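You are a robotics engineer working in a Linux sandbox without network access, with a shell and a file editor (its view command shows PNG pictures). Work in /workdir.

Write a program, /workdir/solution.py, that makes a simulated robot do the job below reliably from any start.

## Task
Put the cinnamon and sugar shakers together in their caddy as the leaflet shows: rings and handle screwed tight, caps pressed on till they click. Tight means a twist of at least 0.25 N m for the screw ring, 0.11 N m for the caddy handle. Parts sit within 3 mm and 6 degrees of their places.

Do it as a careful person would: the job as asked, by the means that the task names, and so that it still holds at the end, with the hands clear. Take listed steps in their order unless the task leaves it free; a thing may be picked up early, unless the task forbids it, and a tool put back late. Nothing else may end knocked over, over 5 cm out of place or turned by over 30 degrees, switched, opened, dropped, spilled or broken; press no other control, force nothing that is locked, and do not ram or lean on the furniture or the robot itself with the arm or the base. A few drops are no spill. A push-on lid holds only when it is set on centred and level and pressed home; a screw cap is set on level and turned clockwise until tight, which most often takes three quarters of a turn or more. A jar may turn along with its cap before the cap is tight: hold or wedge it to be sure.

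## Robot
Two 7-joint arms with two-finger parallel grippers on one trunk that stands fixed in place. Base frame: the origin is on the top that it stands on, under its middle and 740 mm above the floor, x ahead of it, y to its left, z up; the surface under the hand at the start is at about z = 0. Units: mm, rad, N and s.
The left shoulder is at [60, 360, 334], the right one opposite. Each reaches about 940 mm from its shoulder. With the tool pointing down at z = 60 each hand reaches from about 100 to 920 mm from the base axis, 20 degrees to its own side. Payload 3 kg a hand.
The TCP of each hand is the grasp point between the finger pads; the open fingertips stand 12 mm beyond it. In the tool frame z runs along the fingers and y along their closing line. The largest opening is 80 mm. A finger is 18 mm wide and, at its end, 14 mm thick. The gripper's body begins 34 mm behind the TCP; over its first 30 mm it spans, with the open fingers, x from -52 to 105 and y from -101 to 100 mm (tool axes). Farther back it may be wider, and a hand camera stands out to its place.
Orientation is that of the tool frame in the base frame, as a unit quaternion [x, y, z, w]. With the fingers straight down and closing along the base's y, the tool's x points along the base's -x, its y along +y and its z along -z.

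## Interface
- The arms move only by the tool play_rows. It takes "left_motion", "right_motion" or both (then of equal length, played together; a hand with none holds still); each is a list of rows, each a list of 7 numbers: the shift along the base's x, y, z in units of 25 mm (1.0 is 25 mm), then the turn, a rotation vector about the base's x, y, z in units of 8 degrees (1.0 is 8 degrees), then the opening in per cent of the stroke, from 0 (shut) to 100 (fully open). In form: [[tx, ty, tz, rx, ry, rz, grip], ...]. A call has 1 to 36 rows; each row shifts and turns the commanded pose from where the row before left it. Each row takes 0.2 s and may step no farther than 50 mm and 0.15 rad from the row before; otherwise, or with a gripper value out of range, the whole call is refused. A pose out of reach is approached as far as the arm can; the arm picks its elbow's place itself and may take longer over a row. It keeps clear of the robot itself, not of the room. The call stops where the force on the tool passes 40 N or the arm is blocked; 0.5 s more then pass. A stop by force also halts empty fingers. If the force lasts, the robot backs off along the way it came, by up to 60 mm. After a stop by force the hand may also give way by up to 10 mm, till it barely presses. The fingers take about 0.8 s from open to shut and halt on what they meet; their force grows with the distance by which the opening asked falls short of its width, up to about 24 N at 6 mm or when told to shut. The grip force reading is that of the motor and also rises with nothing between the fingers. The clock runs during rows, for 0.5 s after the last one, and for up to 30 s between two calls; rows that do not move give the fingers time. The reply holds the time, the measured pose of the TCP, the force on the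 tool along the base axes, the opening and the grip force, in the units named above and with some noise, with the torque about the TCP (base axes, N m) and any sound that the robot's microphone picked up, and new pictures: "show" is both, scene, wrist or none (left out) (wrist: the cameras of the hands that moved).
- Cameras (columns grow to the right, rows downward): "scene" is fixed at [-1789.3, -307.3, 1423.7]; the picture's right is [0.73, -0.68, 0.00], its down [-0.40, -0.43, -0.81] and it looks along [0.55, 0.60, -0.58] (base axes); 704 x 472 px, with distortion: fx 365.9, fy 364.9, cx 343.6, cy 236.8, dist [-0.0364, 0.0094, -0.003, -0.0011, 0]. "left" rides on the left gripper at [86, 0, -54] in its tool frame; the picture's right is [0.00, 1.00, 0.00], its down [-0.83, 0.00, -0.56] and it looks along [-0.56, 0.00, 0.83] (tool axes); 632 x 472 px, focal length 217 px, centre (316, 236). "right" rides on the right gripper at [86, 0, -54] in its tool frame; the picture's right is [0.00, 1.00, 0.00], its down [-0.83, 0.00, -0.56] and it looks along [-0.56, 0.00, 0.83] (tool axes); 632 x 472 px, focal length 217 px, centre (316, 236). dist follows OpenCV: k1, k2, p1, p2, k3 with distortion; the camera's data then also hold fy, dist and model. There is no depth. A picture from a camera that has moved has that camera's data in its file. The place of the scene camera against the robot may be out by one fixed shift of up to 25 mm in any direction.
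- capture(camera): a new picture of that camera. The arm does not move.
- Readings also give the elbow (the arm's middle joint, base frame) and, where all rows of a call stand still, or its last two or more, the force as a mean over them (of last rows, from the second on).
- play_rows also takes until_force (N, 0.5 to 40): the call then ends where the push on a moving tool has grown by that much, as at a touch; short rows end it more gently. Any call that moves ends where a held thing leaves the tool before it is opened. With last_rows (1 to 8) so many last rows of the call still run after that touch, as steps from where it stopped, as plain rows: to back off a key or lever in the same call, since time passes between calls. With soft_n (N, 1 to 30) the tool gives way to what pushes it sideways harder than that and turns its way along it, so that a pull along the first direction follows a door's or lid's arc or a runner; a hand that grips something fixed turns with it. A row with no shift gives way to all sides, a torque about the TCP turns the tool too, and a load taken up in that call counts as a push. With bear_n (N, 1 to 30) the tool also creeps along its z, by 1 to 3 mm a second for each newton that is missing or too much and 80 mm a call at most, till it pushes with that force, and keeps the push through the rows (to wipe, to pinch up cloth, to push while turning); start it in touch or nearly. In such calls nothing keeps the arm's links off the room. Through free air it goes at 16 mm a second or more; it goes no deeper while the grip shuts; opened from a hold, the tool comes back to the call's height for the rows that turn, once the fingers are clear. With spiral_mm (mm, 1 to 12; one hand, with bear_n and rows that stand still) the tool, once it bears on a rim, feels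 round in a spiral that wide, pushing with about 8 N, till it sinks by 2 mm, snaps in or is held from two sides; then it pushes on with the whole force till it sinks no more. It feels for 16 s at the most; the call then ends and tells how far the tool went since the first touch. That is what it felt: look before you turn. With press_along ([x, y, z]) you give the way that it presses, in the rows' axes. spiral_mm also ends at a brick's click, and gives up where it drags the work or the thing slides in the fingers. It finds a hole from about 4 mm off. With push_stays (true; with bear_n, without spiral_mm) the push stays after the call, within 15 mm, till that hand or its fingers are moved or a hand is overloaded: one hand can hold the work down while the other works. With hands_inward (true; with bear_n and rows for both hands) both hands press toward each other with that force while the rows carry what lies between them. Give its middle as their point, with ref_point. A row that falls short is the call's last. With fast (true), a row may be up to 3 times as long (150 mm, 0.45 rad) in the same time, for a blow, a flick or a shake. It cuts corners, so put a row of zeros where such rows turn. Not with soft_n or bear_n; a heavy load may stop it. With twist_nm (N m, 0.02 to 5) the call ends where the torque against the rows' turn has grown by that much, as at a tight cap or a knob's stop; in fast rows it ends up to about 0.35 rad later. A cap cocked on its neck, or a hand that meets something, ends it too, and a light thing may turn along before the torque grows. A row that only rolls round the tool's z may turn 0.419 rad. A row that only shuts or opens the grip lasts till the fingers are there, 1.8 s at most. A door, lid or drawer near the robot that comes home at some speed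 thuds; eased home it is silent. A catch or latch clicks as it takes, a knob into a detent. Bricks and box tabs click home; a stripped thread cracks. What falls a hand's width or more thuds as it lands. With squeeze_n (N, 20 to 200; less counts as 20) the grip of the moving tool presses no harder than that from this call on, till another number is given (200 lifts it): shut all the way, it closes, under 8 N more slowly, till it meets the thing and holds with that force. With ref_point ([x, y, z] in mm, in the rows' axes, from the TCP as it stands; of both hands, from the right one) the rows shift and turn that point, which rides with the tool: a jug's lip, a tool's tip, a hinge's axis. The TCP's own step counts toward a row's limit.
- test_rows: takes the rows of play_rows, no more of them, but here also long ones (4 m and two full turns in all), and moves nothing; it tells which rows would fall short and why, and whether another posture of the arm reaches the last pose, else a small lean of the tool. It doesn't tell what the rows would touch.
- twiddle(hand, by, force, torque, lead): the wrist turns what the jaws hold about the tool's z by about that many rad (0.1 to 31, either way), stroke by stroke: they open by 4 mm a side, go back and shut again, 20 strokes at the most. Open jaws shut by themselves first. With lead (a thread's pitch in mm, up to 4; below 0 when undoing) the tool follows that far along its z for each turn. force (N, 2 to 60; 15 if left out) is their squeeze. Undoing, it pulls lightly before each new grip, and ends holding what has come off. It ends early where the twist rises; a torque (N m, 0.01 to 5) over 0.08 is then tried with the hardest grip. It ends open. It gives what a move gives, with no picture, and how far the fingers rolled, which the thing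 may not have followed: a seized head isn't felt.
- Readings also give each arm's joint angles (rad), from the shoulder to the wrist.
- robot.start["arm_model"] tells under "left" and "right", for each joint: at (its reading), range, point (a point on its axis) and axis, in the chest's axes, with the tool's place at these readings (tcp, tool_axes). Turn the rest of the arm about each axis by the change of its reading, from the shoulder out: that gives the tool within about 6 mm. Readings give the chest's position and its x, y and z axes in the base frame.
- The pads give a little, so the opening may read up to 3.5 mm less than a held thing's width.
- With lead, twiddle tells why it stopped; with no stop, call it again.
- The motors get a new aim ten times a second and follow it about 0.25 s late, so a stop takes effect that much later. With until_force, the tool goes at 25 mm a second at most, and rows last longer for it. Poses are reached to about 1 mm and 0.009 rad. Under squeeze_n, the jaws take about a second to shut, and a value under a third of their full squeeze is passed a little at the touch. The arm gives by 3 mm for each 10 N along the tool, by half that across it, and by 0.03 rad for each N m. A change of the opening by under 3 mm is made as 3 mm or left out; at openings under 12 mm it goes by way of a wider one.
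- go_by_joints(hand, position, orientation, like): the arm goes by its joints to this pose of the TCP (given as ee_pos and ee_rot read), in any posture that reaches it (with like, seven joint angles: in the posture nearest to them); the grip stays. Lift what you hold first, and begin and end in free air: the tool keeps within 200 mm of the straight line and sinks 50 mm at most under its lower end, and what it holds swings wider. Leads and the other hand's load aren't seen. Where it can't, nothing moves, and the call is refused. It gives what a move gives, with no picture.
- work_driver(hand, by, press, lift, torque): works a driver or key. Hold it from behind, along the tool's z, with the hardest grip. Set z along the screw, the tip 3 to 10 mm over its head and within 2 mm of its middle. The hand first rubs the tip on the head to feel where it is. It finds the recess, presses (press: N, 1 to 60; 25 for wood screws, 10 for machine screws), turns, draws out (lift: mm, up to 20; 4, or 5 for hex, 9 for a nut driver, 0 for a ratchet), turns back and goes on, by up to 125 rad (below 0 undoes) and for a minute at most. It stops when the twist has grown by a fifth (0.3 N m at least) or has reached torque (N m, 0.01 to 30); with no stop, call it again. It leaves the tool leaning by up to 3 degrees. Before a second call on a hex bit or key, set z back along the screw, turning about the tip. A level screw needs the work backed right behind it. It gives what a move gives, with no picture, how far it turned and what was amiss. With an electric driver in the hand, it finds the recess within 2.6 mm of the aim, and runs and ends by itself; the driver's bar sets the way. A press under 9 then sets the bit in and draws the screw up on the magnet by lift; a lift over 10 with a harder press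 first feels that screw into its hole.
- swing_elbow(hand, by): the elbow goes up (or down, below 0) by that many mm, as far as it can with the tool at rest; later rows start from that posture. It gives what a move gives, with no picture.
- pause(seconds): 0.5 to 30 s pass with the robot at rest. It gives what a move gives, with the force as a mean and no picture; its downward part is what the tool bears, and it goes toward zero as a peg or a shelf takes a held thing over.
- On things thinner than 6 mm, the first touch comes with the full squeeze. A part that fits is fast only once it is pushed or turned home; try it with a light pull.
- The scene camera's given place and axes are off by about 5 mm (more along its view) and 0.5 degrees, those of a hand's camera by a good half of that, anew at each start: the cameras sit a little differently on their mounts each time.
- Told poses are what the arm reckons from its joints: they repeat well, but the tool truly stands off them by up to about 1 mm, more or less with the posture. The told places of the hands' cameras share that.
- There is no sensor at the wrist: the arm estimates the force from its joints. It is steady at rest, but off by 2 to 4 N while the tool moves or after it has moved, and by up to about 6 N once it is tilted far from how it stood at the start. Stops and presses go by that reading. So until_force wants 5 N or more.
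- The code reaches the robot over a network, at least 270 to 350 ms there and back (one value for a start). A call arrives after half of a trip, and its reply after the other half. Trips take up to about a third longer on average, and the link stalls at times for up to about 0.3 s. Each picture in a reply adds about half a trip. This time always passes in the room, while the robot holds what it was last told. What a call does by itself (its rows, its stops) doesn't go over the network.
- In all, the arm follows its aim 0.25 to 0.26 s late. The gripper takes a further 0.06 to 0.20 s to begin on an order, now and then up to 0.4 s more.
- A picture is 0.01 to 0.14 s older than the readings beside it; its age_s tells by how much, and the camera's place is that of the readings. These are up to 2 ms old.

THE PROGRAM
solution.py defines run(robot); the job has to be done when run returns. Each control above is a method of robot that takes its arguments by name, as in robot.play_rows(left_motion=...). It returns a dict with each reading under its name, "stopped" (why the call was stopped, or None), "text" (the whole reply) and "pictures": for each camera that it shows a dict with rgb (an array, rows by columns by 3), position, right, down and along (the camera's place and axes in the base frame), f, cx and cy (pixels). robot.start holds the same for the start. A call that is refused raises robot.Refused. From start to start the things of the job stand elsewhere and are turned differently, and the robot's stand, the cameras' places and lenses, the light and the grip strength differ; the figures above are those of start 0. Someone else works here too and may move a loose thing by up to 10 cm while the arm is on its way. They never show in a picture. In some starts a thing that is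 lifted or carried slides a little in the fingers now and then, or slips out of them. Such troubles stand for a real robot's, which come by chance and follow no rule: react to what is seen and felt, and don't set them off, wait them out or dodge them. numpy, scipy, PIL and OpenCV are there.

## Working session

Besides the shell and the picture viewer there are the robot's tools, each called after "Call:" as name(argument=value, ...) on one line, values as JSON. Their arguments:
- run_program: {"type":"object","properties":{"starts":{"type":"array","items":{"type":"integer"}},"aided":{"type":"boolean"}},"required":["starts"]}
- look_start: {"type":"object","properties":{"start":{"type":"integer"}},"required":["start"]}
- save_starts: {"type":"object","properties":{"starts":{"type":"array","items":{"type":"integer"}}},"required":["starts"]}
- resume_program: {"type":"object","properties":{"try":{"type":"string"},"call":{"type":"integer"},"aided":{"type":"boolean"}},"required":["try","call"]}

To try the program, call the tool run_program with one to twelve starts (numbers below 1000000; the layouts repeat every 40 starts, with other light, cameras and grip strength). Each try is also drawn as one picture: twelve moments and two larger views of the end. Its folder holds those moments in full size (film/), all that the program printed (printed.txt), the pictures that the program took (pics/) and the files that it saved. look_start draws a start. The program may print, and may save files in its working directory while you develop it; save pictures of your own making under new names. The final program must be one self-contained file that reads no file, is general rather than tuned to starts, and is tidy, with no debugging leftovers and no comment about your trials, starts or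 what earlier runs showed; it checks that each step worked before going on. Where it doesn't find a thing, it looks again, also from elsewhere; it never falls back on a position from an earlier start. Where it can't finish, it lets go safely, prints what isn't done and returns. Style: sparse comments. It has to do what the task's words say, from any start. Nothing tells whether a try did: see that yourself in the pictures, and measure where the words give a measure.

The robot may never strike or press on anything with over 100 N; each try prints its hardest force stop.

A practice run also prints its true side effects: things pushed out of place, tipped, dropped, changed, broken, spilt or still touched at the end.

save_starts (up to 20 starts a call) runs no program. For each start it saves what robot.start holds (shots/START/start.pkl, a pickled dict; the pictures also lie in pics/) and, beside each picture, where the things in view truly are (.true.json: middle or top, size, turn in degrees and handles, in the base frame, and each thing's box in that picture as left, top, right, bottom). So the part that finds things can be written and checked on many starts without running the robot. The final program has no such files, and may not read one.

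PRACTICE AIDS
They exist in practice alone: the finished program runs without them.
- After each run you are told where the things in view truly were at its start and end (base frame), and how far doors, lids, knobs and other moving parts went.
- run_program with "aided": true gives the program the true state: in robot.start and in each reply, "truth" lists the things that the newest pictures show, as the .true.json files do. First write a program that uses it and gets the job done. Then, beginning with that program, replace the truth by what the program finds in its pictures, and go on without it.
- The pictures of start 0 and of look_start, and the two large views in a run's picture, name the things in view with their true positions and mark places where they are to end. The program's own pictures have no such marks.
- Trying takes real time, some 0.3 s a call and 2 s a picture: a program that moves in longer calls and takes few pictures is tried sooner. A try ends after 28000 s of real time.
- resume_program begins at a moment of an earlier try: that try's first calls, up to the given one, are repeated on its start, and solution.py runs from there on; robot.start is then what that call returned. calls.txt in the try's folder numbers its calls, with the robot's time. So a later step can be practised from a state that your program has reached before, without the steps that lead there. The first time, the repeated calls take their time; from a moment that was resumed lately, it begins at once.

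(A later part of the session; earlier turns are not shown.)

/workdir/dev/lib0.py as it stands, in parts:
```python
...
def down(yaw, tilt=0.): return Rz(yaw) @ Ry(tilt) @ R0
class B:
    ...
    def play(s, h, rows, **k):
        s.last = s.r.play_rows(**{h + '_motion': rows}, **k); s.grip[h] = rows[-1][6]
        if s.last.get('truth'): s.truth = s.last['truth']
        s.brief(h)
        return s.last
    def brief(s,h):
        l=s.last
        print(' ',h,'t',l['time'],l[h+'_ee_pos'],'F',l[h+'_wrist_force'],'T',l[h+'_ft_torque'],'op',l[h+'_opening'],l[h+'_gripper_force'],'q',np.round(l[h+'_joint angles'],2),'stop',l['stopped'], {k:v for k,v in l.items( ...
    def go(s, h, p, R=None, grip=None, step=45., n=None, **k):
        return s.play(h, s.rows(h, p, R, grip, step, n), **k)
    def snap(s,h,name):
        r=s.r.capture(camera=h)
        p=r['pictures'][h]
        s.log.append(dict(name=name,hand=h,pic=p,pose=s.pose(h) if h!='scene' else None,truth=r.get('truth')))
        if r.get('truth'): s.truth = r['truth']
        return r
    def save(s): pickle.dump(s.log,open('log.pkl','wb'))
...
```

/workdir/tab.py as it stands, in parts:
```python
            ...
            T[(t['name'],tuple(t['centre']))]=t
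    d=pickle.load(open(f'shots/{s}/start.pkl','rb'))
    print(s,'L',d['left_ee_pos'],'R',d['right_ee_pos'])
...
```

View /workdir/pics/a.png

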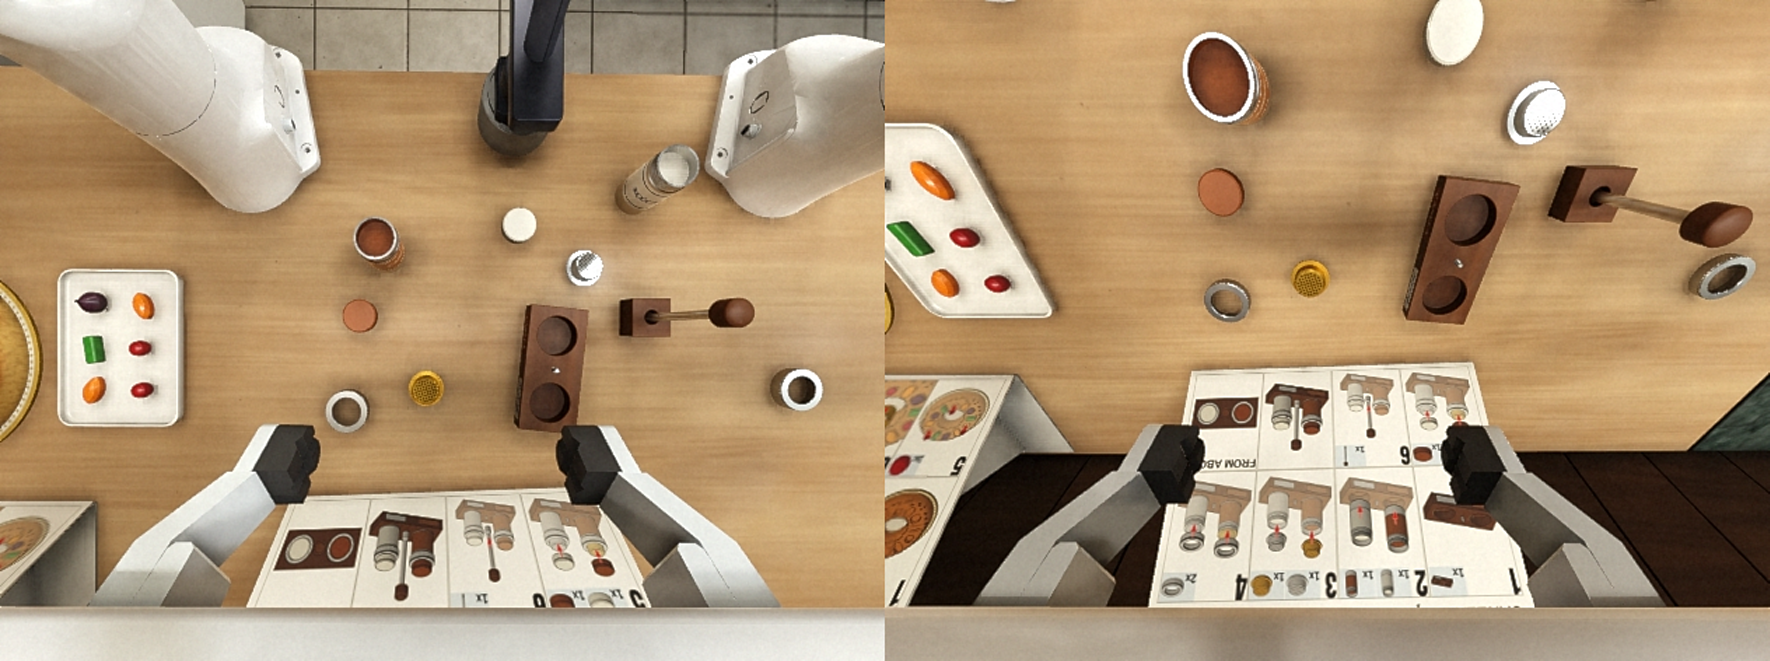

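View /workdir/pics/b.png

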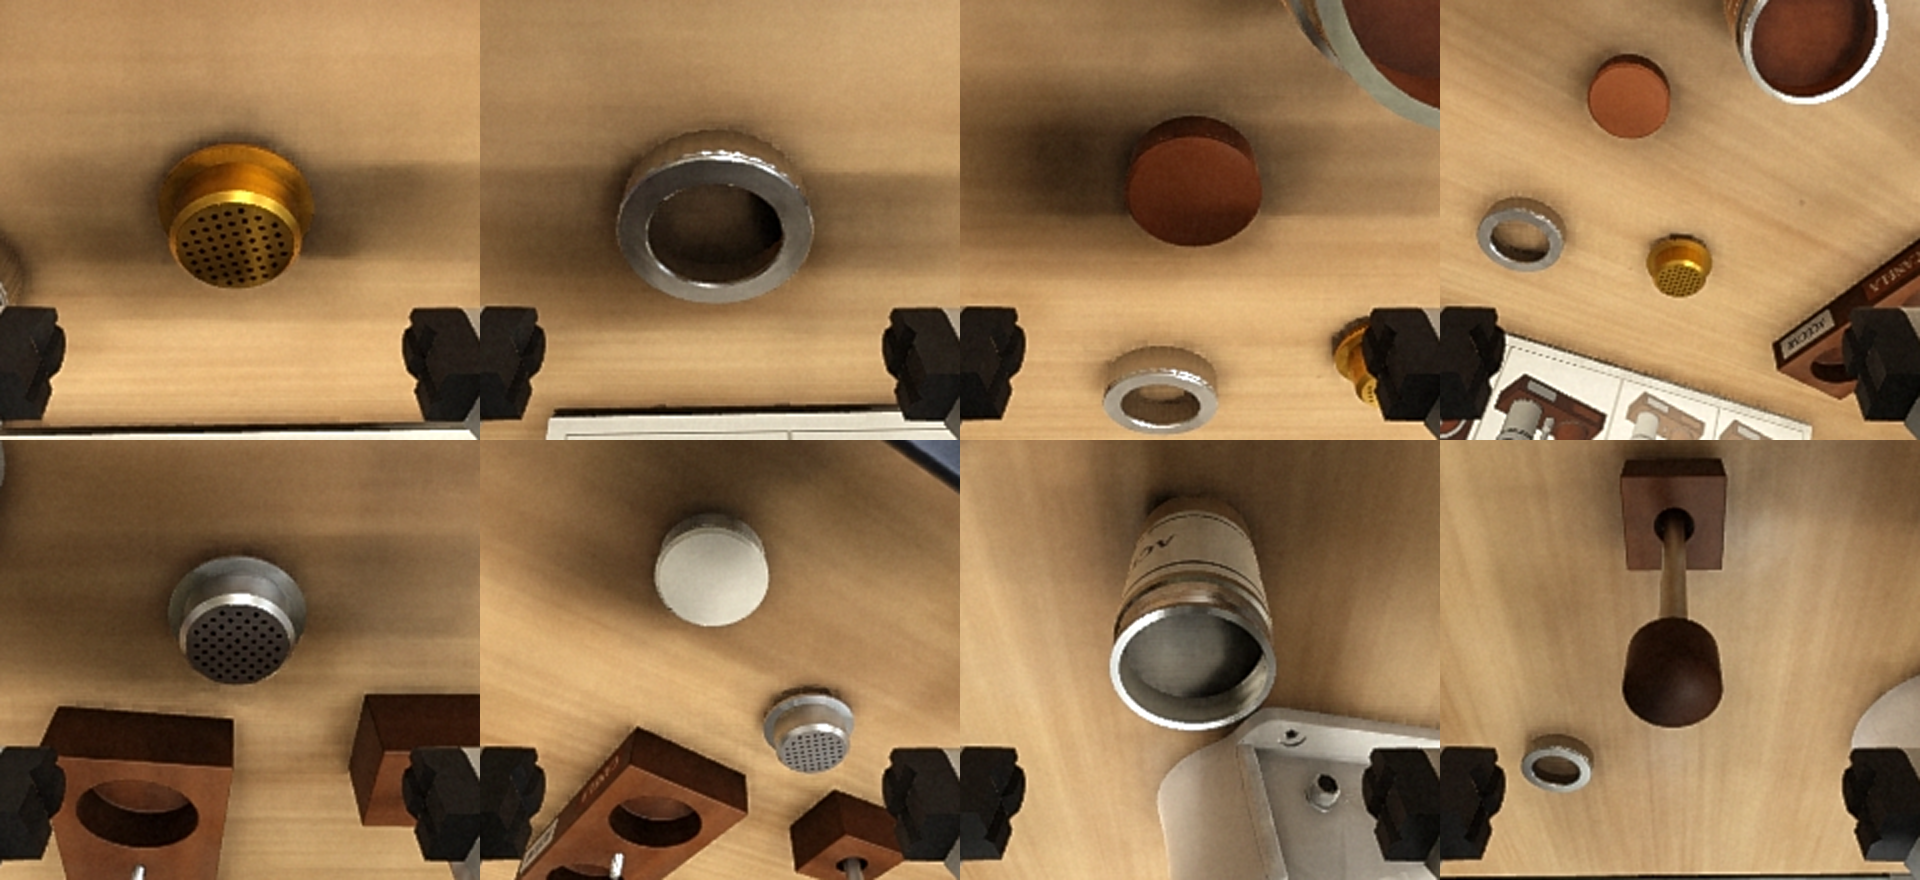

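```bash
cd /workdir; python3 - <<'E'
import pickle,cv2,numpy as np
L=pickle.load(open('runs/004_start4/log.pkl','rb'))
D={l['name']:l for l in L}
ims=[cv2.resize(D[n]['pic']['rgb'][100:410,156:476,::-1],None,fx=2.6,fy=2.6,interpolation=cv2.INTER_CUBIC) for n in('caddy','caddy2')]
cv2.imwrite('pics/b.png',np.hstack(ims))
E
```

```text
(no output)
```

View /workdir/pics/b.png

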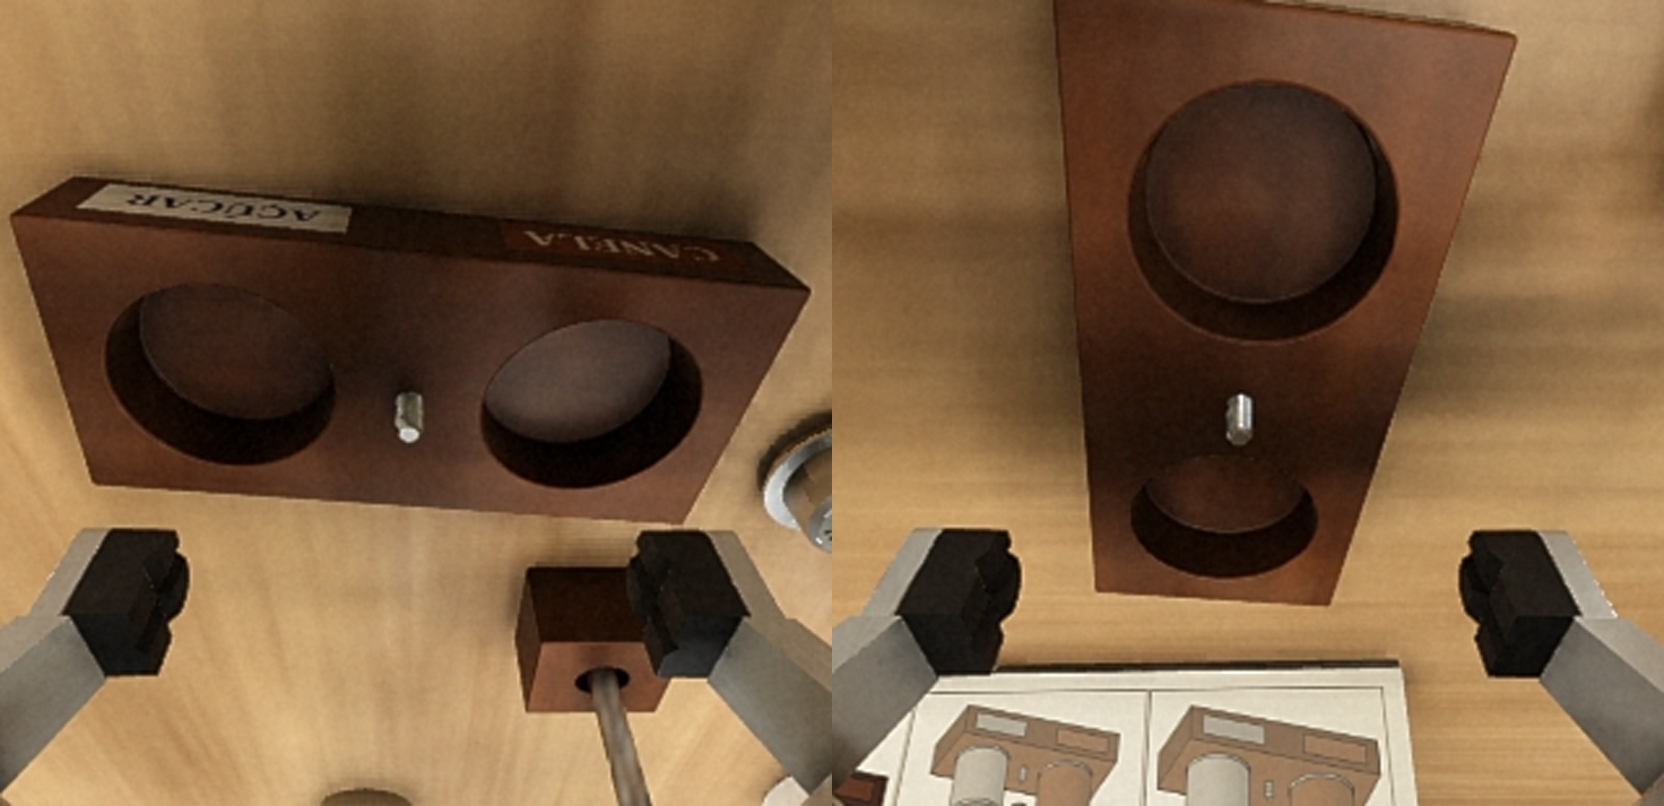

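```bash
cd /workdir; cat > dev/leaf.py <<'E'
import pickle,cv2,numpy as np,json
out=[]
for s in range(40):
    d=pickle.load(open(f'shots/{s}/start.pkl','rb'))
    T=[t for t in json.load(open(f'shots/{s}/pics/000_left.true.json'))['things'] if t['name']=='leaflet' and t['centre'][1]>-250]
    t=T[0]; a=np.radians(t['yaw']); ex=np.array([np.cos(a),np.sin(a),0]); ey=np.array([-np.sin(a),np.cos(a),0])
    c=np.array(t['centre']); c[2]=0
    u,v=np.meshgrid(np.arange(-210,210,1.1),np.arange(270,0,-1.1))
    P=c+u[...,None]*ex+(-96+v*134/297)[...,None]*ey+(v*265/297)[...,None]*np.array([0,0,1])
    best=np.zeros(u.shape+(3,),np.uint8); sc=np.zeros(u.shape)
    for h in('left','right','scene'):
        p=d['pictures'][h]; Q=P-p['position']; z=Q@p['along']
        x=p['cx']+p['f']*(Q@p['right'])/z; y=p['cy']+p['f']*(Q@p['down'])/z
        im=cv2.remap(p['rgb'][:,:,::-1],x.astype('f4'),y.astype('f4'),cv2.INTER_CUBIC)
        q=(z>0)*(x>0)*(x<630)*(y>0)*(y<(290 if h!='scene' else 470))*p['f']/np.abs(z)*(0.3 if h=='scene' else 1)
        m=q>sc; best[m]=im[m]; sc[m]=q[m]
    cv2.putText(best,str(s),(5,120),0,0.7,(0,0,255),2)
    out.append(best)
for k in range(2):
    cv2.imwrite(f'pics/leaf{k}.png',np.vstack([np.hstack(out[k*20+i*5:k*20+i*5+5]) for i in range(4)]))
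E
python3 dev/leaf.py
```

```text
(no output)
```

View /workdir/pics/leaf0.png

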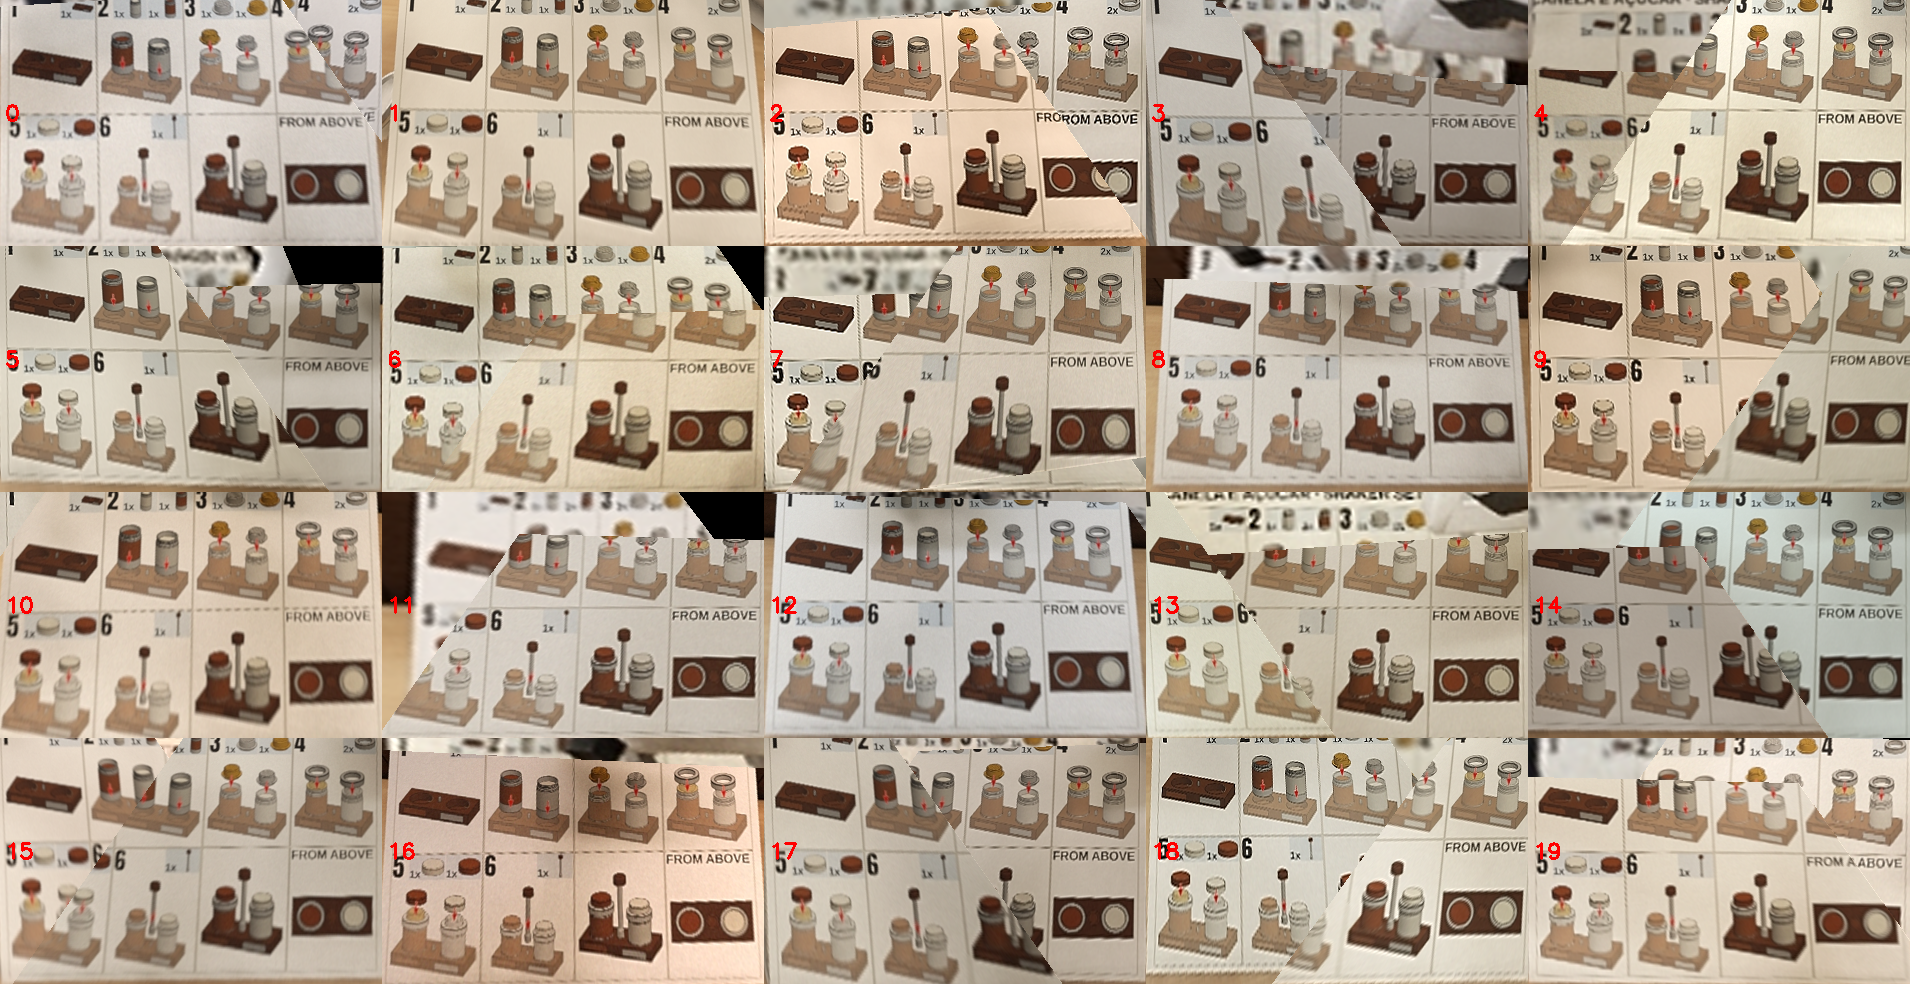

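View /workdir/pics/leaf1.png

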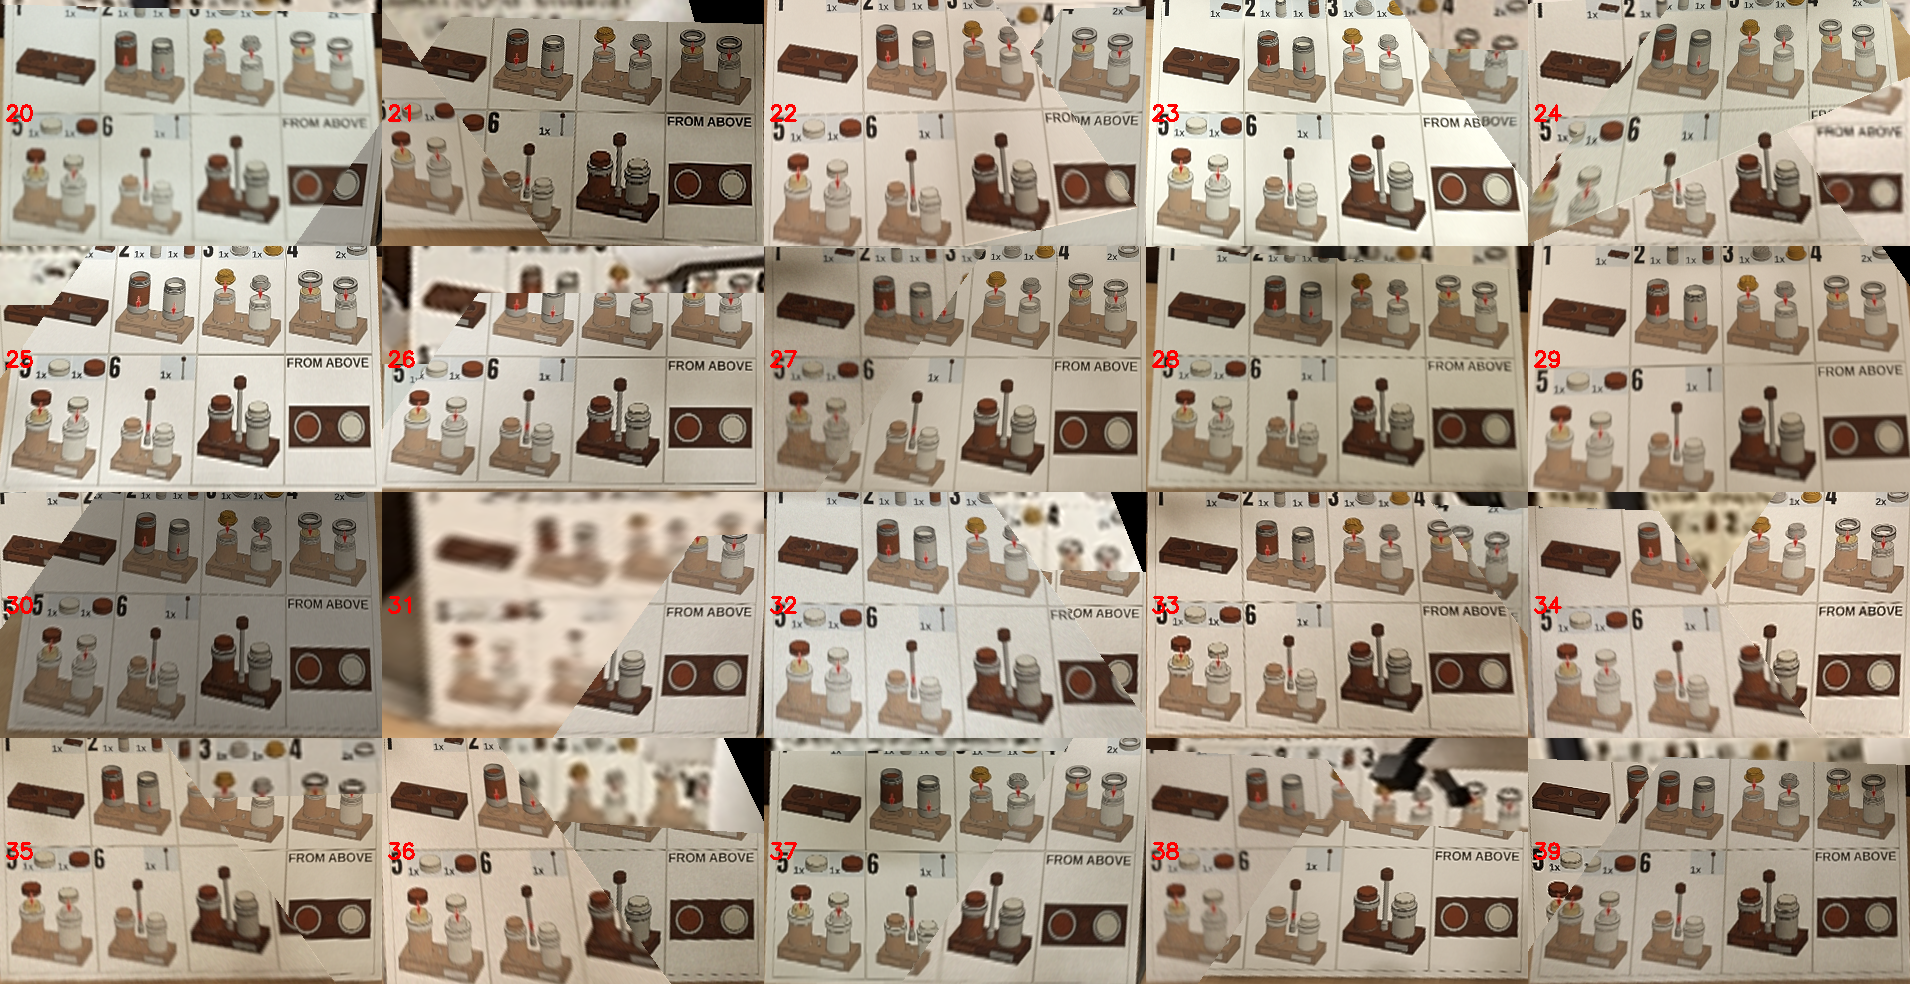

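```bash
cd /workdir; cat > dev/bp.py <<'E'
import pickle,numpy as np
def bp(p,uv,z):
    d=p['along']+p['right']*(uv[0]-p['cx'])/p['f']+p['down']*(uv[1]-p['cy'])/p['f']
    return p['position']+d*(z-p['position'][2])/d[2]
def circ(P):
    P=np.array(P)[:,:2]; A=np.c_[2*P,np.ones(len(P))]; s=np.linalg.lstsq(A,(P**2).sum(1),rcond=None)[0]
    return s[:2],np.sqrt(s[2]+s[:2]@s[:2])
E
python3 - <<'E'
import sys; sys.path.insert(0,'dev')
from bp import *
L=pickle.load(open('runs/004_start4/log.pkl','rb'))
D={l['name']:l for l in L}
p=D['caddy']['pic']
f=lambda x,y:((x+.5)/2.6-.5+156,(y+.5)/2.6-.5+100)
for z in (22,24,26):
    C=[bp(p,f(*c),z) for c in [(12,216), (810,290), (683,523), (93,484)]]
    print(z,np.round(np.mean(C,0),1),[round(np.linalg.norm(C[i]-C[i-1]),1) for i in range(4)])
    print(circ([bp(p,f(*c),z) for c in [(105,355),(190,283),(334,390),(245,465)]]),circ([bp(p,f(*c),z) for c in [(482,415),(620,320),(703,385),(570,489)]]))
print([bp(p,f(*c),0) for c in [(78,177),(752,242)]])
for z in (4,6,8,10):
  print(z,circ([bp(p,f(*c),z) for c in [(140,320),(180,395),(260,419),(330,380)]]),circ([bp(p,f(*c),z) for c in [(487,400),(555,442),(630,418),(670,350)]]))
print(bp(p,f(408,434),38))
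E
```

```text
22 [343.4  52.7  22. ] [np.float64(79.6), np.float64(172.4), np.float64(79.3), np.float64(173.6)]
(array([390.23223274,  48.0736284 ]), np.float64(28.016221997478727)) (array([296.50761515,  57.80632902]), np.float64(28.177392391039575))
24 [343.4  51.1  24. ] [np.float64(78.2), np.float64(169.3), np.float64(77.9), np.float64(170.6)]
(array([389.36689052,  46.55986277]), np.float64(27.51771270926761)) (array([297.30997076,  56.11938367]), np.float64(27.676015302228524))
26 [343.4  49.6  26. ] [np.float64(76.8), np.float64(166.2), np.float64(76.5), np.float64(167.5)]
(array([388.5015483 ,  45.04609714]), np.float64(27.019203421049593)) (array([298.11232636,  54.43243831]), np.float64(27.174638213419176))
[array([421.87459057,   3.09404167,   0.        ]), array([256.40049427,  19.76327809,   0.        ])]
4 (array([390.55202024,  48.46110657]), np.float64(26.642354123174158)) (array([296.57309762,  57.76714288]), np.float64(26.378097694234164))
6 (array([389.80122238,  47.1503534 ]), np.float64(26.233729059934866)) (array([297.26369429,  56.31365909]), np.float64(25.97352564371083))
8 (array([389.05042453,  45.83960024]), np.float64(25.825103996699152)) (array([297.95429095,  54.8601753 ]), np.float64(25.568953593182354))
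10 (array([388.29962667,  44.52884707]), np.float64(25.416478933456318)) (array([298.64488761,  53.40669152]), np.float64(25.16438154265774))
[343.59903255  50.29369723  38.        ]
```

```bash
cd /workdir; cat >> dev/lib0.py <<'E'
def still(n,g): return [[0,0,0,0,0,0,g]]*n
def say(r):
    print('   >>',[l for l in r['text'].split('\n') if not l.startswith(('left_','right_','chest','head','time'))])
def tr(b,*names):
    for t in b.truth:
        if any(n in t['name'] for n in names): print('     T',t['name'],t['centre'],t['yaw'],t['tilt'],t['foot_top_z'])
E
cat > dev/e2.py <<'E'
def run(robot):
    b=B(robot)
    b.go('right',[480,-420,300],down(0))
    y=np.radians(-45)
    b.go('left',[330,0,300],down(y))
    b.go('left',[188,-172,200],down(y))
    b.go('left',[188,-172,120],down(y))
    b.snap('left','cinn')
    b.go('left',[188,-172,56],down(y),step=20)
    say(b.play('left',still(1,0)))
    b.snap('left','cinn_g')
    b.go('left',[188,-172,130],down(y),step=20)
    y=np.radians(-96)
    b.go('left',[295.2,53.7,130],down(y),step=30)
    b.go('left',[295.2,53.7,90],down(y),step=20)
    b.go('left',[295.2,53.7,90],down(y),step=20)
    b.snap('left','cinn_over'); tr(b,'cinn','caddy')
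    say(b.go('left',[295.2,53.7,54],down(y),step=4,until_force=6))
    b.snap('left','cinn_in'); tr(b,'cinn','caddy')
    b.play('left',still(1,100))
    b.go('left',[295.2,53.7,130],down(y))
    b.snap('left','cinn_rel'); tr(b,'cinn','caddy')
    y=np.radians(-45)
    b.go('left',[370,-118,130],down(y))
    b.go('left',[370,-118,50],down(y))
    b.snap('left','gold')
    b.go('left',[370,-118,21],down(y),step=10)
    say(b.play('left',still(1,0)))
    b.snap('left','gold_g')
    b.go('left',[370,-118,150],down(y),step=30)
    # side look at the held sieve from the other hand
    b.go('right',[430,-260,120],down(np.radians(110),np.radians(-40)))
    b.snap('right','gold_side')
    b.go('right',[480,-420,300],down(0))
    b.go('left',[295.2,53.7,130],down(y),step=30)
    b.go('left',[295.2,53.7,117],down(y),step=30)
    b.snap('left','gold_over'); tr(b,'cinn','gold')
    say(b.go('left',[295.2,53.7,95],down(y),step=3,until_force=6))
    b.snap('left','gold_on'); tr(b,'cinn','gold')
    b.play('left',still(1,100))
    b.go('left',[295.2,53.7,150],down(y))
    b.snap('left','gold_rel'); tr(b,'cinn','gold')
    b.go('left',[400,-224,150],down(y))
    b.go('left',[400,-224,50],down(y))
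    b.go('left',[400,-224,14],down(y),step=10)
    say(b.play('left',still(1,0)))
    b.snap('left','ring_g')
    b.go('left',[400,-224,150],down(y),step=30)
    b.go('left',[370,-118,150],down(y),step=30)
    b.go('right',[430,-260,120],down(np.radians(110),np.radians(-40)))
    b.snap('right','ring_side')
    b.go('right',[480,-420,300],down(0))
    b.go('left',[295.2,53.7,140],down(y),step=30)
    b.go('left',[295.2,53.7,125],down(y),step=30)
    b.snap('left','ring_over'); tr(b,'cinn','gold','ring')
    say(b.go('left',[295.2,53.7,80],down(y),step=3,until_force=6))
    b.snap('left','ring_on'); tr(b,'cinn','gold','ring')
    b.save()
E
cat dev/lib0.py dev/e2.py > solution.py
```

```text
(no output)
```

Call:
run_program(starts=[4], aided=true)

```text
start 4: the program ran to its end; ended at 81 s after 51 calls; force stops 0; side effects: duo ring1 is still touched; picture: runs/005_start4/film.png
truly, at the start (base frame, mm): shaker caddy middle [340.0, 49.0, 19.0], turned -6.0 degrees; cinnamon shaker middle [188.0, -172.0, 41.0], turned -20.0 degrees; gold sieve middle [370.0, -118.0, 12.0], turned -164.0 degrees; sugar shaker middle [104.0, 165.0, 41.0], turned 67.0 degrees; silver sieve middle [204.0, 96.0, 12.0], turned -48.0 degrees; screw ring middle [400.0, -224.0, 7.0], turned -164.0 degrees; brown cap middle [272.0, -207.0, 8.0], turned 159.0 degrees; screw ring middle [368.0, 389.0, 7.0], turned 180.0 degrees; white cap middle [148.0, 6.0, 8.0], turned -113.0 degrees; caddy handle middle [272.0, 174.0, 77.0], turned 90.0 degrees; leaflet middle [608.0, -87.0, 133.0], turned -88.0 degrees; handle holder middle [272.0, 174.0, 15.0], turned -90.0 degrees; candied cherry middle [373.0, -495.0, 14.0], turned 20.0 degrees; candied orange middle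 [374.0, -563.0, 12.0], turned -15.0 degrees; candied cherry middle [317.0, -498.0, 14.0], turned -1.0 degrees
truly, at the end (base frame, mm): shaker caddy middle [340.0, 49.0, 19.0], turned -6.0 degrees; cinnamon shaker middle [295.0, 54.0, 49.0], turned -71.0 degrees; gold sieve middle [295.0, 53.0, 96.0], turned -164.0 degrees; sugar shaker middle [104.0, 165.0, 41.0], turned 67.0 degrees; silver sieve middle [204.0, 96.0, 12.0], turned -48.0 degrees; screw ring middle [295.0, 53.0, 91.0], turned -164.0 degrees; brown cap middle [272.0, -207.0, 8.0], turned 159.0 degrees; screw ring middle [368.0, 389.0, 7.0], turned 180.0 degrees; white cap middle [148.0, 6.0, 8.0], turned -113.0 degrees; caddy handle middle [272.0, 174.0, 77.0], turned 90.0 degrees; handle holder middle [272.0, 174.0, 15.0], turned -90.0 degrees; candied cherry middle [373.0, -495.0, 14.0], turned 20.0 degrees; leaflet middle [608.0, -87.0, 133.0], turned -88.0 degrees; candied cherry middle [317.0, -498.0, 14.0], turned -1.0 degrees; candied orange middle [374.0, -563.0, 12.0], turned -15.0 degrees; fruit dish middle [317.0, -530.0, 6.0], turned -90.0 degrees
 op 55.4 32.5 q [ 0.54  0.98  0.57  1.61 -0.71  0.77  0.66] stop None {'head pan, tilt': [0.098, 1.115]}
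   >> ["left joints allow a turn about the tool's z of: [4.363, -2.269]"]
  left t 63.6 [400.3, -223.5, 150.3] F [0.0, -3.2, -0.2] T [0.33, -0.06, -0.22] op 55.4 31.4 q [ 0.44  0.74  0.72  1.67 -0.58  0.95  0.58] stop None {'head pan, tilt': [0.098, 1.115]}
  left t 65.2 [370.0, -117.7, 148.8] F [0.4, -4.2, 0.8] T [0.5, -0.05, -0.08] op 55.4 31.4 q [ 0.21  0.47  0.8   2.13 -0.5   0.74  0.55] stop None {'head pan, tilt': [0.098, 1.115]}
  right t 69.1 [430.1, -259.6, 120.0] F [0.2, -0.6, 2.4] T [-0.19, -0.21, 0.05] op 80.0 0.0 q [ 0.54  0.12 -0.49  2.59  0.93  0.96 -2.64] stop None {'head pan, tilt': [0.098, 1.115]}
  right t 73.4 [479.4, -420.6, 300.8] F [-1.5, -0.8, 0.0] T [0.12, -0.23, 0.02] op 80.0 0.0 q [-0.04 -0.34 -0.09  2.52 -0.05  0.96 -0.1 ] stop None {'head pan, tilt': [0.098, 1.115]}
  left t 75.7 [295.3, 54.5, 140.1] F [1.3, -4.1, 0.7] T [0.4, -0.05, -0.1] op 55.4 32.5 q [-0.08 -0.16  1.06  2.77  0.32  0.47 -0.1 ] stop None {'head pan, tilt': [0.098, 1.115]}
  left t 76.7 [294.6, 53.1, 125.0] F [-0.2, -2.4, -0.3] T [0.2, 0.05, 0.02] op 55.4 31.8 q [-0.17 -0.08  1.13  2.77  0.16  0.41  0.02] stop None {'head pan, tilt': [0.098, 1.115]}
     T cinnamon shaker [296.0, 54.0, 49.0] -70.0 0 [8.0, 90.0]
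     T gold sieve [295.0, 53.0, 96.0] -164.0 0 [84.0, 107.0]
     T screw ring [295.0, 53.0, 118.0] -164.0 0 [111.0, 126.0]
     T screw ring [368.0, 389.0, 7.0] 180.0 0 [0.0, 15.0]
  left t 80.4 [295.0, 53.3, 97.7] F [-0.7, -4.8, 1.0] T [0.58, -0.2, -0.03] op 55.4 32.3 q [-0.16  0.12  1.    2.76 -0.33  0.34  0.37] stop stopped in row 12 (left hand): the force on the tool changed by as much as was asked; the commanded pose now lies on the row's line, as far along as the tool got {'head pan, tilt': [0.098, 1.115], 'stopped in row 12 (left hand)': "the force on the tool changed by as much as was asked; the commanded pose now lies on the row's line, as far along as the tool got"}
   >> ["left joints allow a turn about the tool's z of: [4.538, -1.745]", "stopped in row 12 (left hand): the force on the tool changed by as much as was asked; the commanded pose now lies on the row's line, as far along as the tool got"]
     T cinnamon shaker [295.0, 54.0, 49.0] -71.0 0 [8.0, 90.0]
     T gold sieve [295.0, 53.0, 96.0] -164.0 0 [84.0, 107.0]
     T screw ring [295.0, 53.0, 91.0] -164.0 0 [83.0, 98.0]
     T screw ring [368.0, 389.0, 7.0] 180.0 0 [0.0, 15.0]
```

```bash
cd /workdir; sed -i "s/'stopped','pictures','truth')})/'stopped','pictures','truth','head pan, tilt') and not k.startswith('stopped')})/" dev/lib0.py; sed "s/{'head pan.*//; s/stop None//" runs/005_start4/printed.txt | cut -c1-160 | head -62; cat > dev/mont.py <<'E'
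import pickle,cv2,numpy as np,sys
run=sys.argv[1]; names=sys.argv[2].split(',')
x0,x1,y0,y1=eval(sys.argv[3]) if len(sys.argv)>3 else (196,436,170,410)
sc=float(sys.argv[4]) if len(sys.argv)>4 else 1.6
D={l['name']:l for l in pickle.load(open(f'runs/{run}/log.pkl','rb'))}
ims=[]
for n in names:
    im=cv2.resize(D[n]['pic']['rgb'][y0:y1,x0:x1,::-1],None,fx=sc,fy=sc,interpolation=cv2.INTER_CUBIC); cv2.putText(im,n,(5,20),0,.6,(255,0,0),2); ims.append(im)
k=max(1,1950//ims[0].shape[1])
if len(ims)>k:
  while len(ims)%k: ims.append(ims[0]*0)
cv2.imwrite('pics/b.png',np.vstack([np.hstack(ims[i:i+k]) for i in range(0,len(ims),k)]))
E
python3 dev/mont.py 005_start4 cinn,cinn_g,cinn_over,cinn_rel,gold_g,gold_over,gold_rel,ring_g,ring_over,ring_on; tail -3 runs/005_start4/calls.txt
```

```text
  right t 1.5 [480.0, -420.0, 300.4] F [0.1, 0.4, 1.3] T [0.0, 0.02, 0.05] op 80.0 0.1 q [-0.04 -0.34 -0.1   2.52 -0.04  0.96 -0.11]  
  left t 3.6 [329.5, -0.4, 300.2] F [-0.1, -3.4, -0.2] T [0.43, 0.08, -0.22] op 80.0 0.2 q [ 0.26 -0.32  0.65  2.44  0.23  0.97 -0.04]  
  left t 5.7 [188.7, -171.2, 199.9] F [-1.0, -0.9, 1.6] T [-0.01, -0.12, 0.0] op 80.0 0.1 q [ 0.46  0.27  0.89  2.21 -0.3   0.78  0.76]  
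  left t 6.9 [188.0, -171.7, 120.2] F [-0.1, -2.7, 0.9] T [0.29, 0.02, -0.01] op 80.0 0.0 q [ 0.59  0.46  0.73  2.21 -0.5   0.65  0.89]  
  left t 9.1 [187.4, -172.7, 55.2] F [-0.4, -2.9, 0.3] T [0.39, -0.04, 0.04] op 80.0 0.0 q [ 0.68  0.61  0.6   2.17 -0.67  0.55  1.01]  
  left t 11.1 [187.5, -172.2, 55.2] F [-0.8, -2.9, 0.1] T [0.36, -0.12, 0.0] op 49.6 31.6 q [ 0.68  0.61  0.61  2.17 -0.67  0.55  1.01]  
   >> ["left joints allow a turn about the tool's z of: [4.887, -2.094]"]
  left t 13.4 [187.8, -172.4, 130.6] F [-0.2, -1.5, -1.6] T [0.17, 0.1, -0.18] op 49.6 32.4 q [ 0.57  0.44  0.76  2.21 -0.49  0.66  0.89]  
  left t 16.0 [295.1, 53.3, 129.3] F [-2.7, -4.1, -1.5] T [0.5, -0.31, -0.07] op 49.6 32.0 q [-0.16 -0.1   1.12  2.76  0.22  0.44 -0.91]  
  left t 17.3 [294.9, 53.8, 89.7] F [0.4, -2.2, -1.6] T [0.17, 0.17, 0.12] op 49.6 31.7 q [-0.16  0.18  0.96  2.75 -0.47  0.32 -0.42]  
  left t 18.3 [296.0, 53.9, 90.1] F [0.3, -2.0, -1.7] T [0.12, 0.08, 0.1] op 49.6 32.0 q [-0.15  0.18  0.96  2.74 -0.48  0.33 -0.42]  
     T shaker caddy [340.0, 49.0, 19.0] -6.0 0 [0.0, 38.0]
     T cinnamon shaker [296.0, 54.0, 76.0] -71.0 1 [35.0, 117.0]
     T caddy handle [272.0, 174.0, 77.0] 90.0 0 [5.0, 148.0]
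  left t 21.5 [295.5, 53.9, 63.1] F [0.6, -2.0, -0.7] T [0.29, 0.05, 0.09] op 49.6 31.7 q [ 0.02  0.28  0.74  2.71 -0.71  0.29 -0.25] stop stopped in row 9 (lef
   >> ["left joints allow a turn about the tool's z of: [3.665, -3.665]", "stopped in row 9 (left hand): the force on the tool changed by as much as was asked; 
     T shaker caddy [340.0, 49.0, 19.0] -6.0 0 [0.0, 38.0]
     T cinnamon shaker [296.0, 54.0, 49.0] -70.0 0 [8.0, 90.0]
     T caddy handle [272.0, 174.0, 77.0] 90.0 0 [5.0, 148.0]
  left t 23.4 [295.4, 53.8, 62.8] F [-0.8, -2.1, 0.8] T [0.27, -0.08, 0.09] op 79.5 0.0 q [ 0.02  0.29  0.74  2.7  -0.71  0.29 -0.24]  
  left t 25.0 [294.6, 53.6, 130.3] F [-1.5, -3.1, -1.2] T [0.29, -0.07, -0.27] op 79.5 0.0 q [-0.27 -0.15  1.25  2.76  0.33  0.45 -0.99]  
     T shaker caddy [340.0, 49.0, 19.0] -6.0 0 [0.0, 38.0]
     T cinnamon shaker [296.0, 54.0, 49.0] -70.0 0 [8.0, 90.0]
     T caddy handle [272.0, 174.0, 77.0] 90.0 0 [5.0, 148.0]
  left t 28.0 [370.4, -117.9, 130.1] F [-1.6, -5.5, 0.1] T [0.52, -0.16, -0.01] op 79.5 0.0 q [ 0.26  0.49  0.74  2.12 -0.52  0.71  0.57]  
  left t 29.2 [370.0, -118.5, 49.9] F [-0.3, -1.9, -0.1] T [0.16, -0.05, -0.09] op 79.5 0.1 q [ 0.38  0.66  0.59  2.09 -0.67  0.58  0.66]  
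  left t 31.1 [369.8, -117.4, 21.2] F [-2.5, -5.7, 0.2] T [0.6, -0.27, 0.11] op 79.5 0.1 q [ 0.42  0.72  0.53  2.07 -0.72  0.54  0.69]  
  left t 33.3 [370.1, -117.2, 21.4] F [-1.8, -3.7, 0.6] T [0.3, -0.17, -0.14] op 35.7 32.4 q [ 0.4   0.73  0.56  2.06 -0.73  0.55  0.7 ]  
   >> ["left joints allow a turn about the tool's z of: [4.538, -2.443]"]
  left t 35.6 [369.6, -118.3, 150.3] F [-1.5, -3.3, 0.2] T [0.34, -0.14, -0.11] op 35.7 32.4 q [ 0.23  0.45  0.78  2.13 -0.47  0.74  0.53]  
  right t 39.5 [430.6, -259.7, 120.3] F [0.4, -1.0, 1.7] T [-0.12, -0.28, 0.05] op 80.0 0.0 q [ 0.54  0.12 -0.49  2.59  0.93  0.96 -2.64]  
  right t 43.9 [479.7, -420.2, 300.7] F [-1.1, 1.5, 0.7] T [-0.21, -0.12, 0.02] op 80.0 0.1 q [-0.04 -0.34 -0.1   2.52 -0.04  0.96 -0.11]  
  left t 46.1 [295.5, 53.9, 129.6] F [0.1, -4.3, 0.7] T [0.6, -0.09, -0.17] op 35.7 31.8 q [-0.08 -0.09  1.04  2.77  0.18  0.42  0.  ]  
  left t 47.2 [296.0, 53.6, 117.3] F [-1.1, -3.4, 1.0] T [0.41, -0.11, 0.17] op 35.7 31.7 q [-0.13 -0.01  1.06  2.77  0.05  0.38  0.09]  
     T cinnamon shaker [296.0, 54.0, 49.0] -70.0 0 [8.0, 90.0]
     T gold sieve [296.0, 53.0, 107.0] -164.0 0 [96.0, 119.0]
  left t 49.8 [296.0, 53.5, 105.3] F [1.3, -3.7, 1.1] T [0.43, 0.18, 0.17] op 35.7 31.5 q [-0.13  0.07  1.01  2.77 -0.16  0.34  0.24] stop stopped in row 6 (lef
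   >> ["left joints allow a turn about the tool's z of: [4.538, -1.745]", "stopped in row 6 (left hand): the force on the tool changed by as much as was asked; 
     T cinnamon shaker [296.0, 54.0, 49.0] -70.0 0 [8.0, 90.0]
     T gold sieve [296.0, 53.0, 96.0] -164.0 0 [84.0, 107.0]
  left t 52.1 [294.8, 53.6, 105.2] F [0.6, -4.2, -0.7] T [0.44, 0.12, 0.18] op 80.0 0.1 q [-0.13  0.07  1.01  2.76 -0.17  0.35  0.25]  
  left t 53.4 [295.1, 53.3, 150.3] F [-0.7, -2.2, -0.4] T [0.22, 0.06, -0.09] op 80.0 0.0 q [ 0.01 -0.2   0.97  2.76  0.34  0.5  -0.11]  
     T cinnamon shaker [296.0, 54.0, 49.0] -70.0 0 [8.0, 90.0]
     T gold sieve [295.0, 53.0, 96.0] -164.0 0 [84.0, 107.0]
  left t 56.2 [400.5, -222.6, 149.7] F [-2.3, -2.3, 1.1] T [0.22, -0.13, -0.12] op 80.0 0.0 q [ 0.44  0.74  0.72  1.67 -0.57  0.95  0.59]  
  left t 57.7 [399.2, -225.8, 50.5] F [0.0, -3.8, 0.0] T [0.39, -0.05, -0.11] op 80.0 0.2 q [ 0.51  0.92  0.62  1.63 -0.68  0.82  0.64]  
  left t 59.3 [400.2, -223.4, 14.4] F [-1.3, -4.6, -0.1] T [0.41, -0.16, -0.09] op 80.0 0.1 q [ 0.54  0.98  0.57  1.61 -0.71  0.77  0.66]  
  left t 61.3 [400.7, -222.9, 14.4] F [-1.3, -4.6, -0.2] T [0.39, -0.17, -0.1] op 55.4 32.5 q [ 0.54  0.98  0.57  1.61 -0.71  0.77  0.66]  
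   >> ["left joints allow a turn about the tool's z of: [4.363, -2.269]"]
  left t 63.6 [400.3, -223.5, 150.3] F [0.0, -3.2, -0.2] T [0.33, -0.06, -0.22] op 55.4 31.4 q [ 0.44  0.74  0.72  1.67 -0.58  0.95  0.58]  
  left t 65.2 [370.0, -117.7, 148.8] F [0.4, -4.2, 0.8] T [0.5, -0.05, -0.08] op 55.4 31.4 q [ 0.21  0.47  0.8   2.13 -0.5   0.74  0.55]  
  right t 69.1 [430.1, -259.6, 120.0] F [0.2, -0.6, 2.4] T [-0.19, -0.21, 0.05] op 80.0 0.0 q [ 0.54  0.12 -0.49  2.59  0.93  0.96 -2.64]  
  right t 73.4 [479.4, -420.6, 300.8] F [-1.5, -0.8, 0.0] T [0.12, -0.23, 0.02] op 80.0 0.0 q [-0.04 -0.34 -0.09  2.52 -0.05  0.96 -0.1 ]  
  left t 75.7 [295.3, 54.5, 140.1] F [1.3, -4.1, 0.7] T [0.4, -0.05, -0.1] op 55.4 32.5 q [-0.08 -0.16  1.06  2.77  0.32  0.47 -0.1 ]  
  left t 76.7 [294.6, 53.1, 125.0] F [-0.2, -2.4, -0.3] T [0.2, 0.05, 0.02] op 55.4 31.8 q [-0.17 -0.08  1.13  2.77  0.16  0.41  0.02]  
     T cinnamon shaker [296.0, 54.0, 49.0] -70.0 0 [8.0, 90.0]
     T gold sieve [295.0, 53.0, 96.0] -164.0 0 [84.0, 107.0]
     T screw ring [295.0, 53.0, 118.0] -164.0 0 [111.0, 126.0]
     T screw ring [368.0, 389.0, 7.0] 180.0 0 [0.0, 15.0]
  left t 80.4 [295.0, 53.3, 97.7] F [-0.7, -4.8, 1.0] T [0.58, -0.2, -0.03] op 55.4 32.3 q [-0.16  0.12  1.    2.76 -0.33  0.34  0.37] stop stopped in row 12 (l
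   >> ["left joints allow a turn about the tool's z of: [4.538, -1.745]", "stopped in row 12 (left hand): the force on the tool changed by as much as was asked;
     T cinnamon shaker [295.0, 54.0, 49.0] -71.0 0 [8.0, 90.0]
49 77.0 s capture
50 80.4 s play_rows
51 80.8 s capture
```

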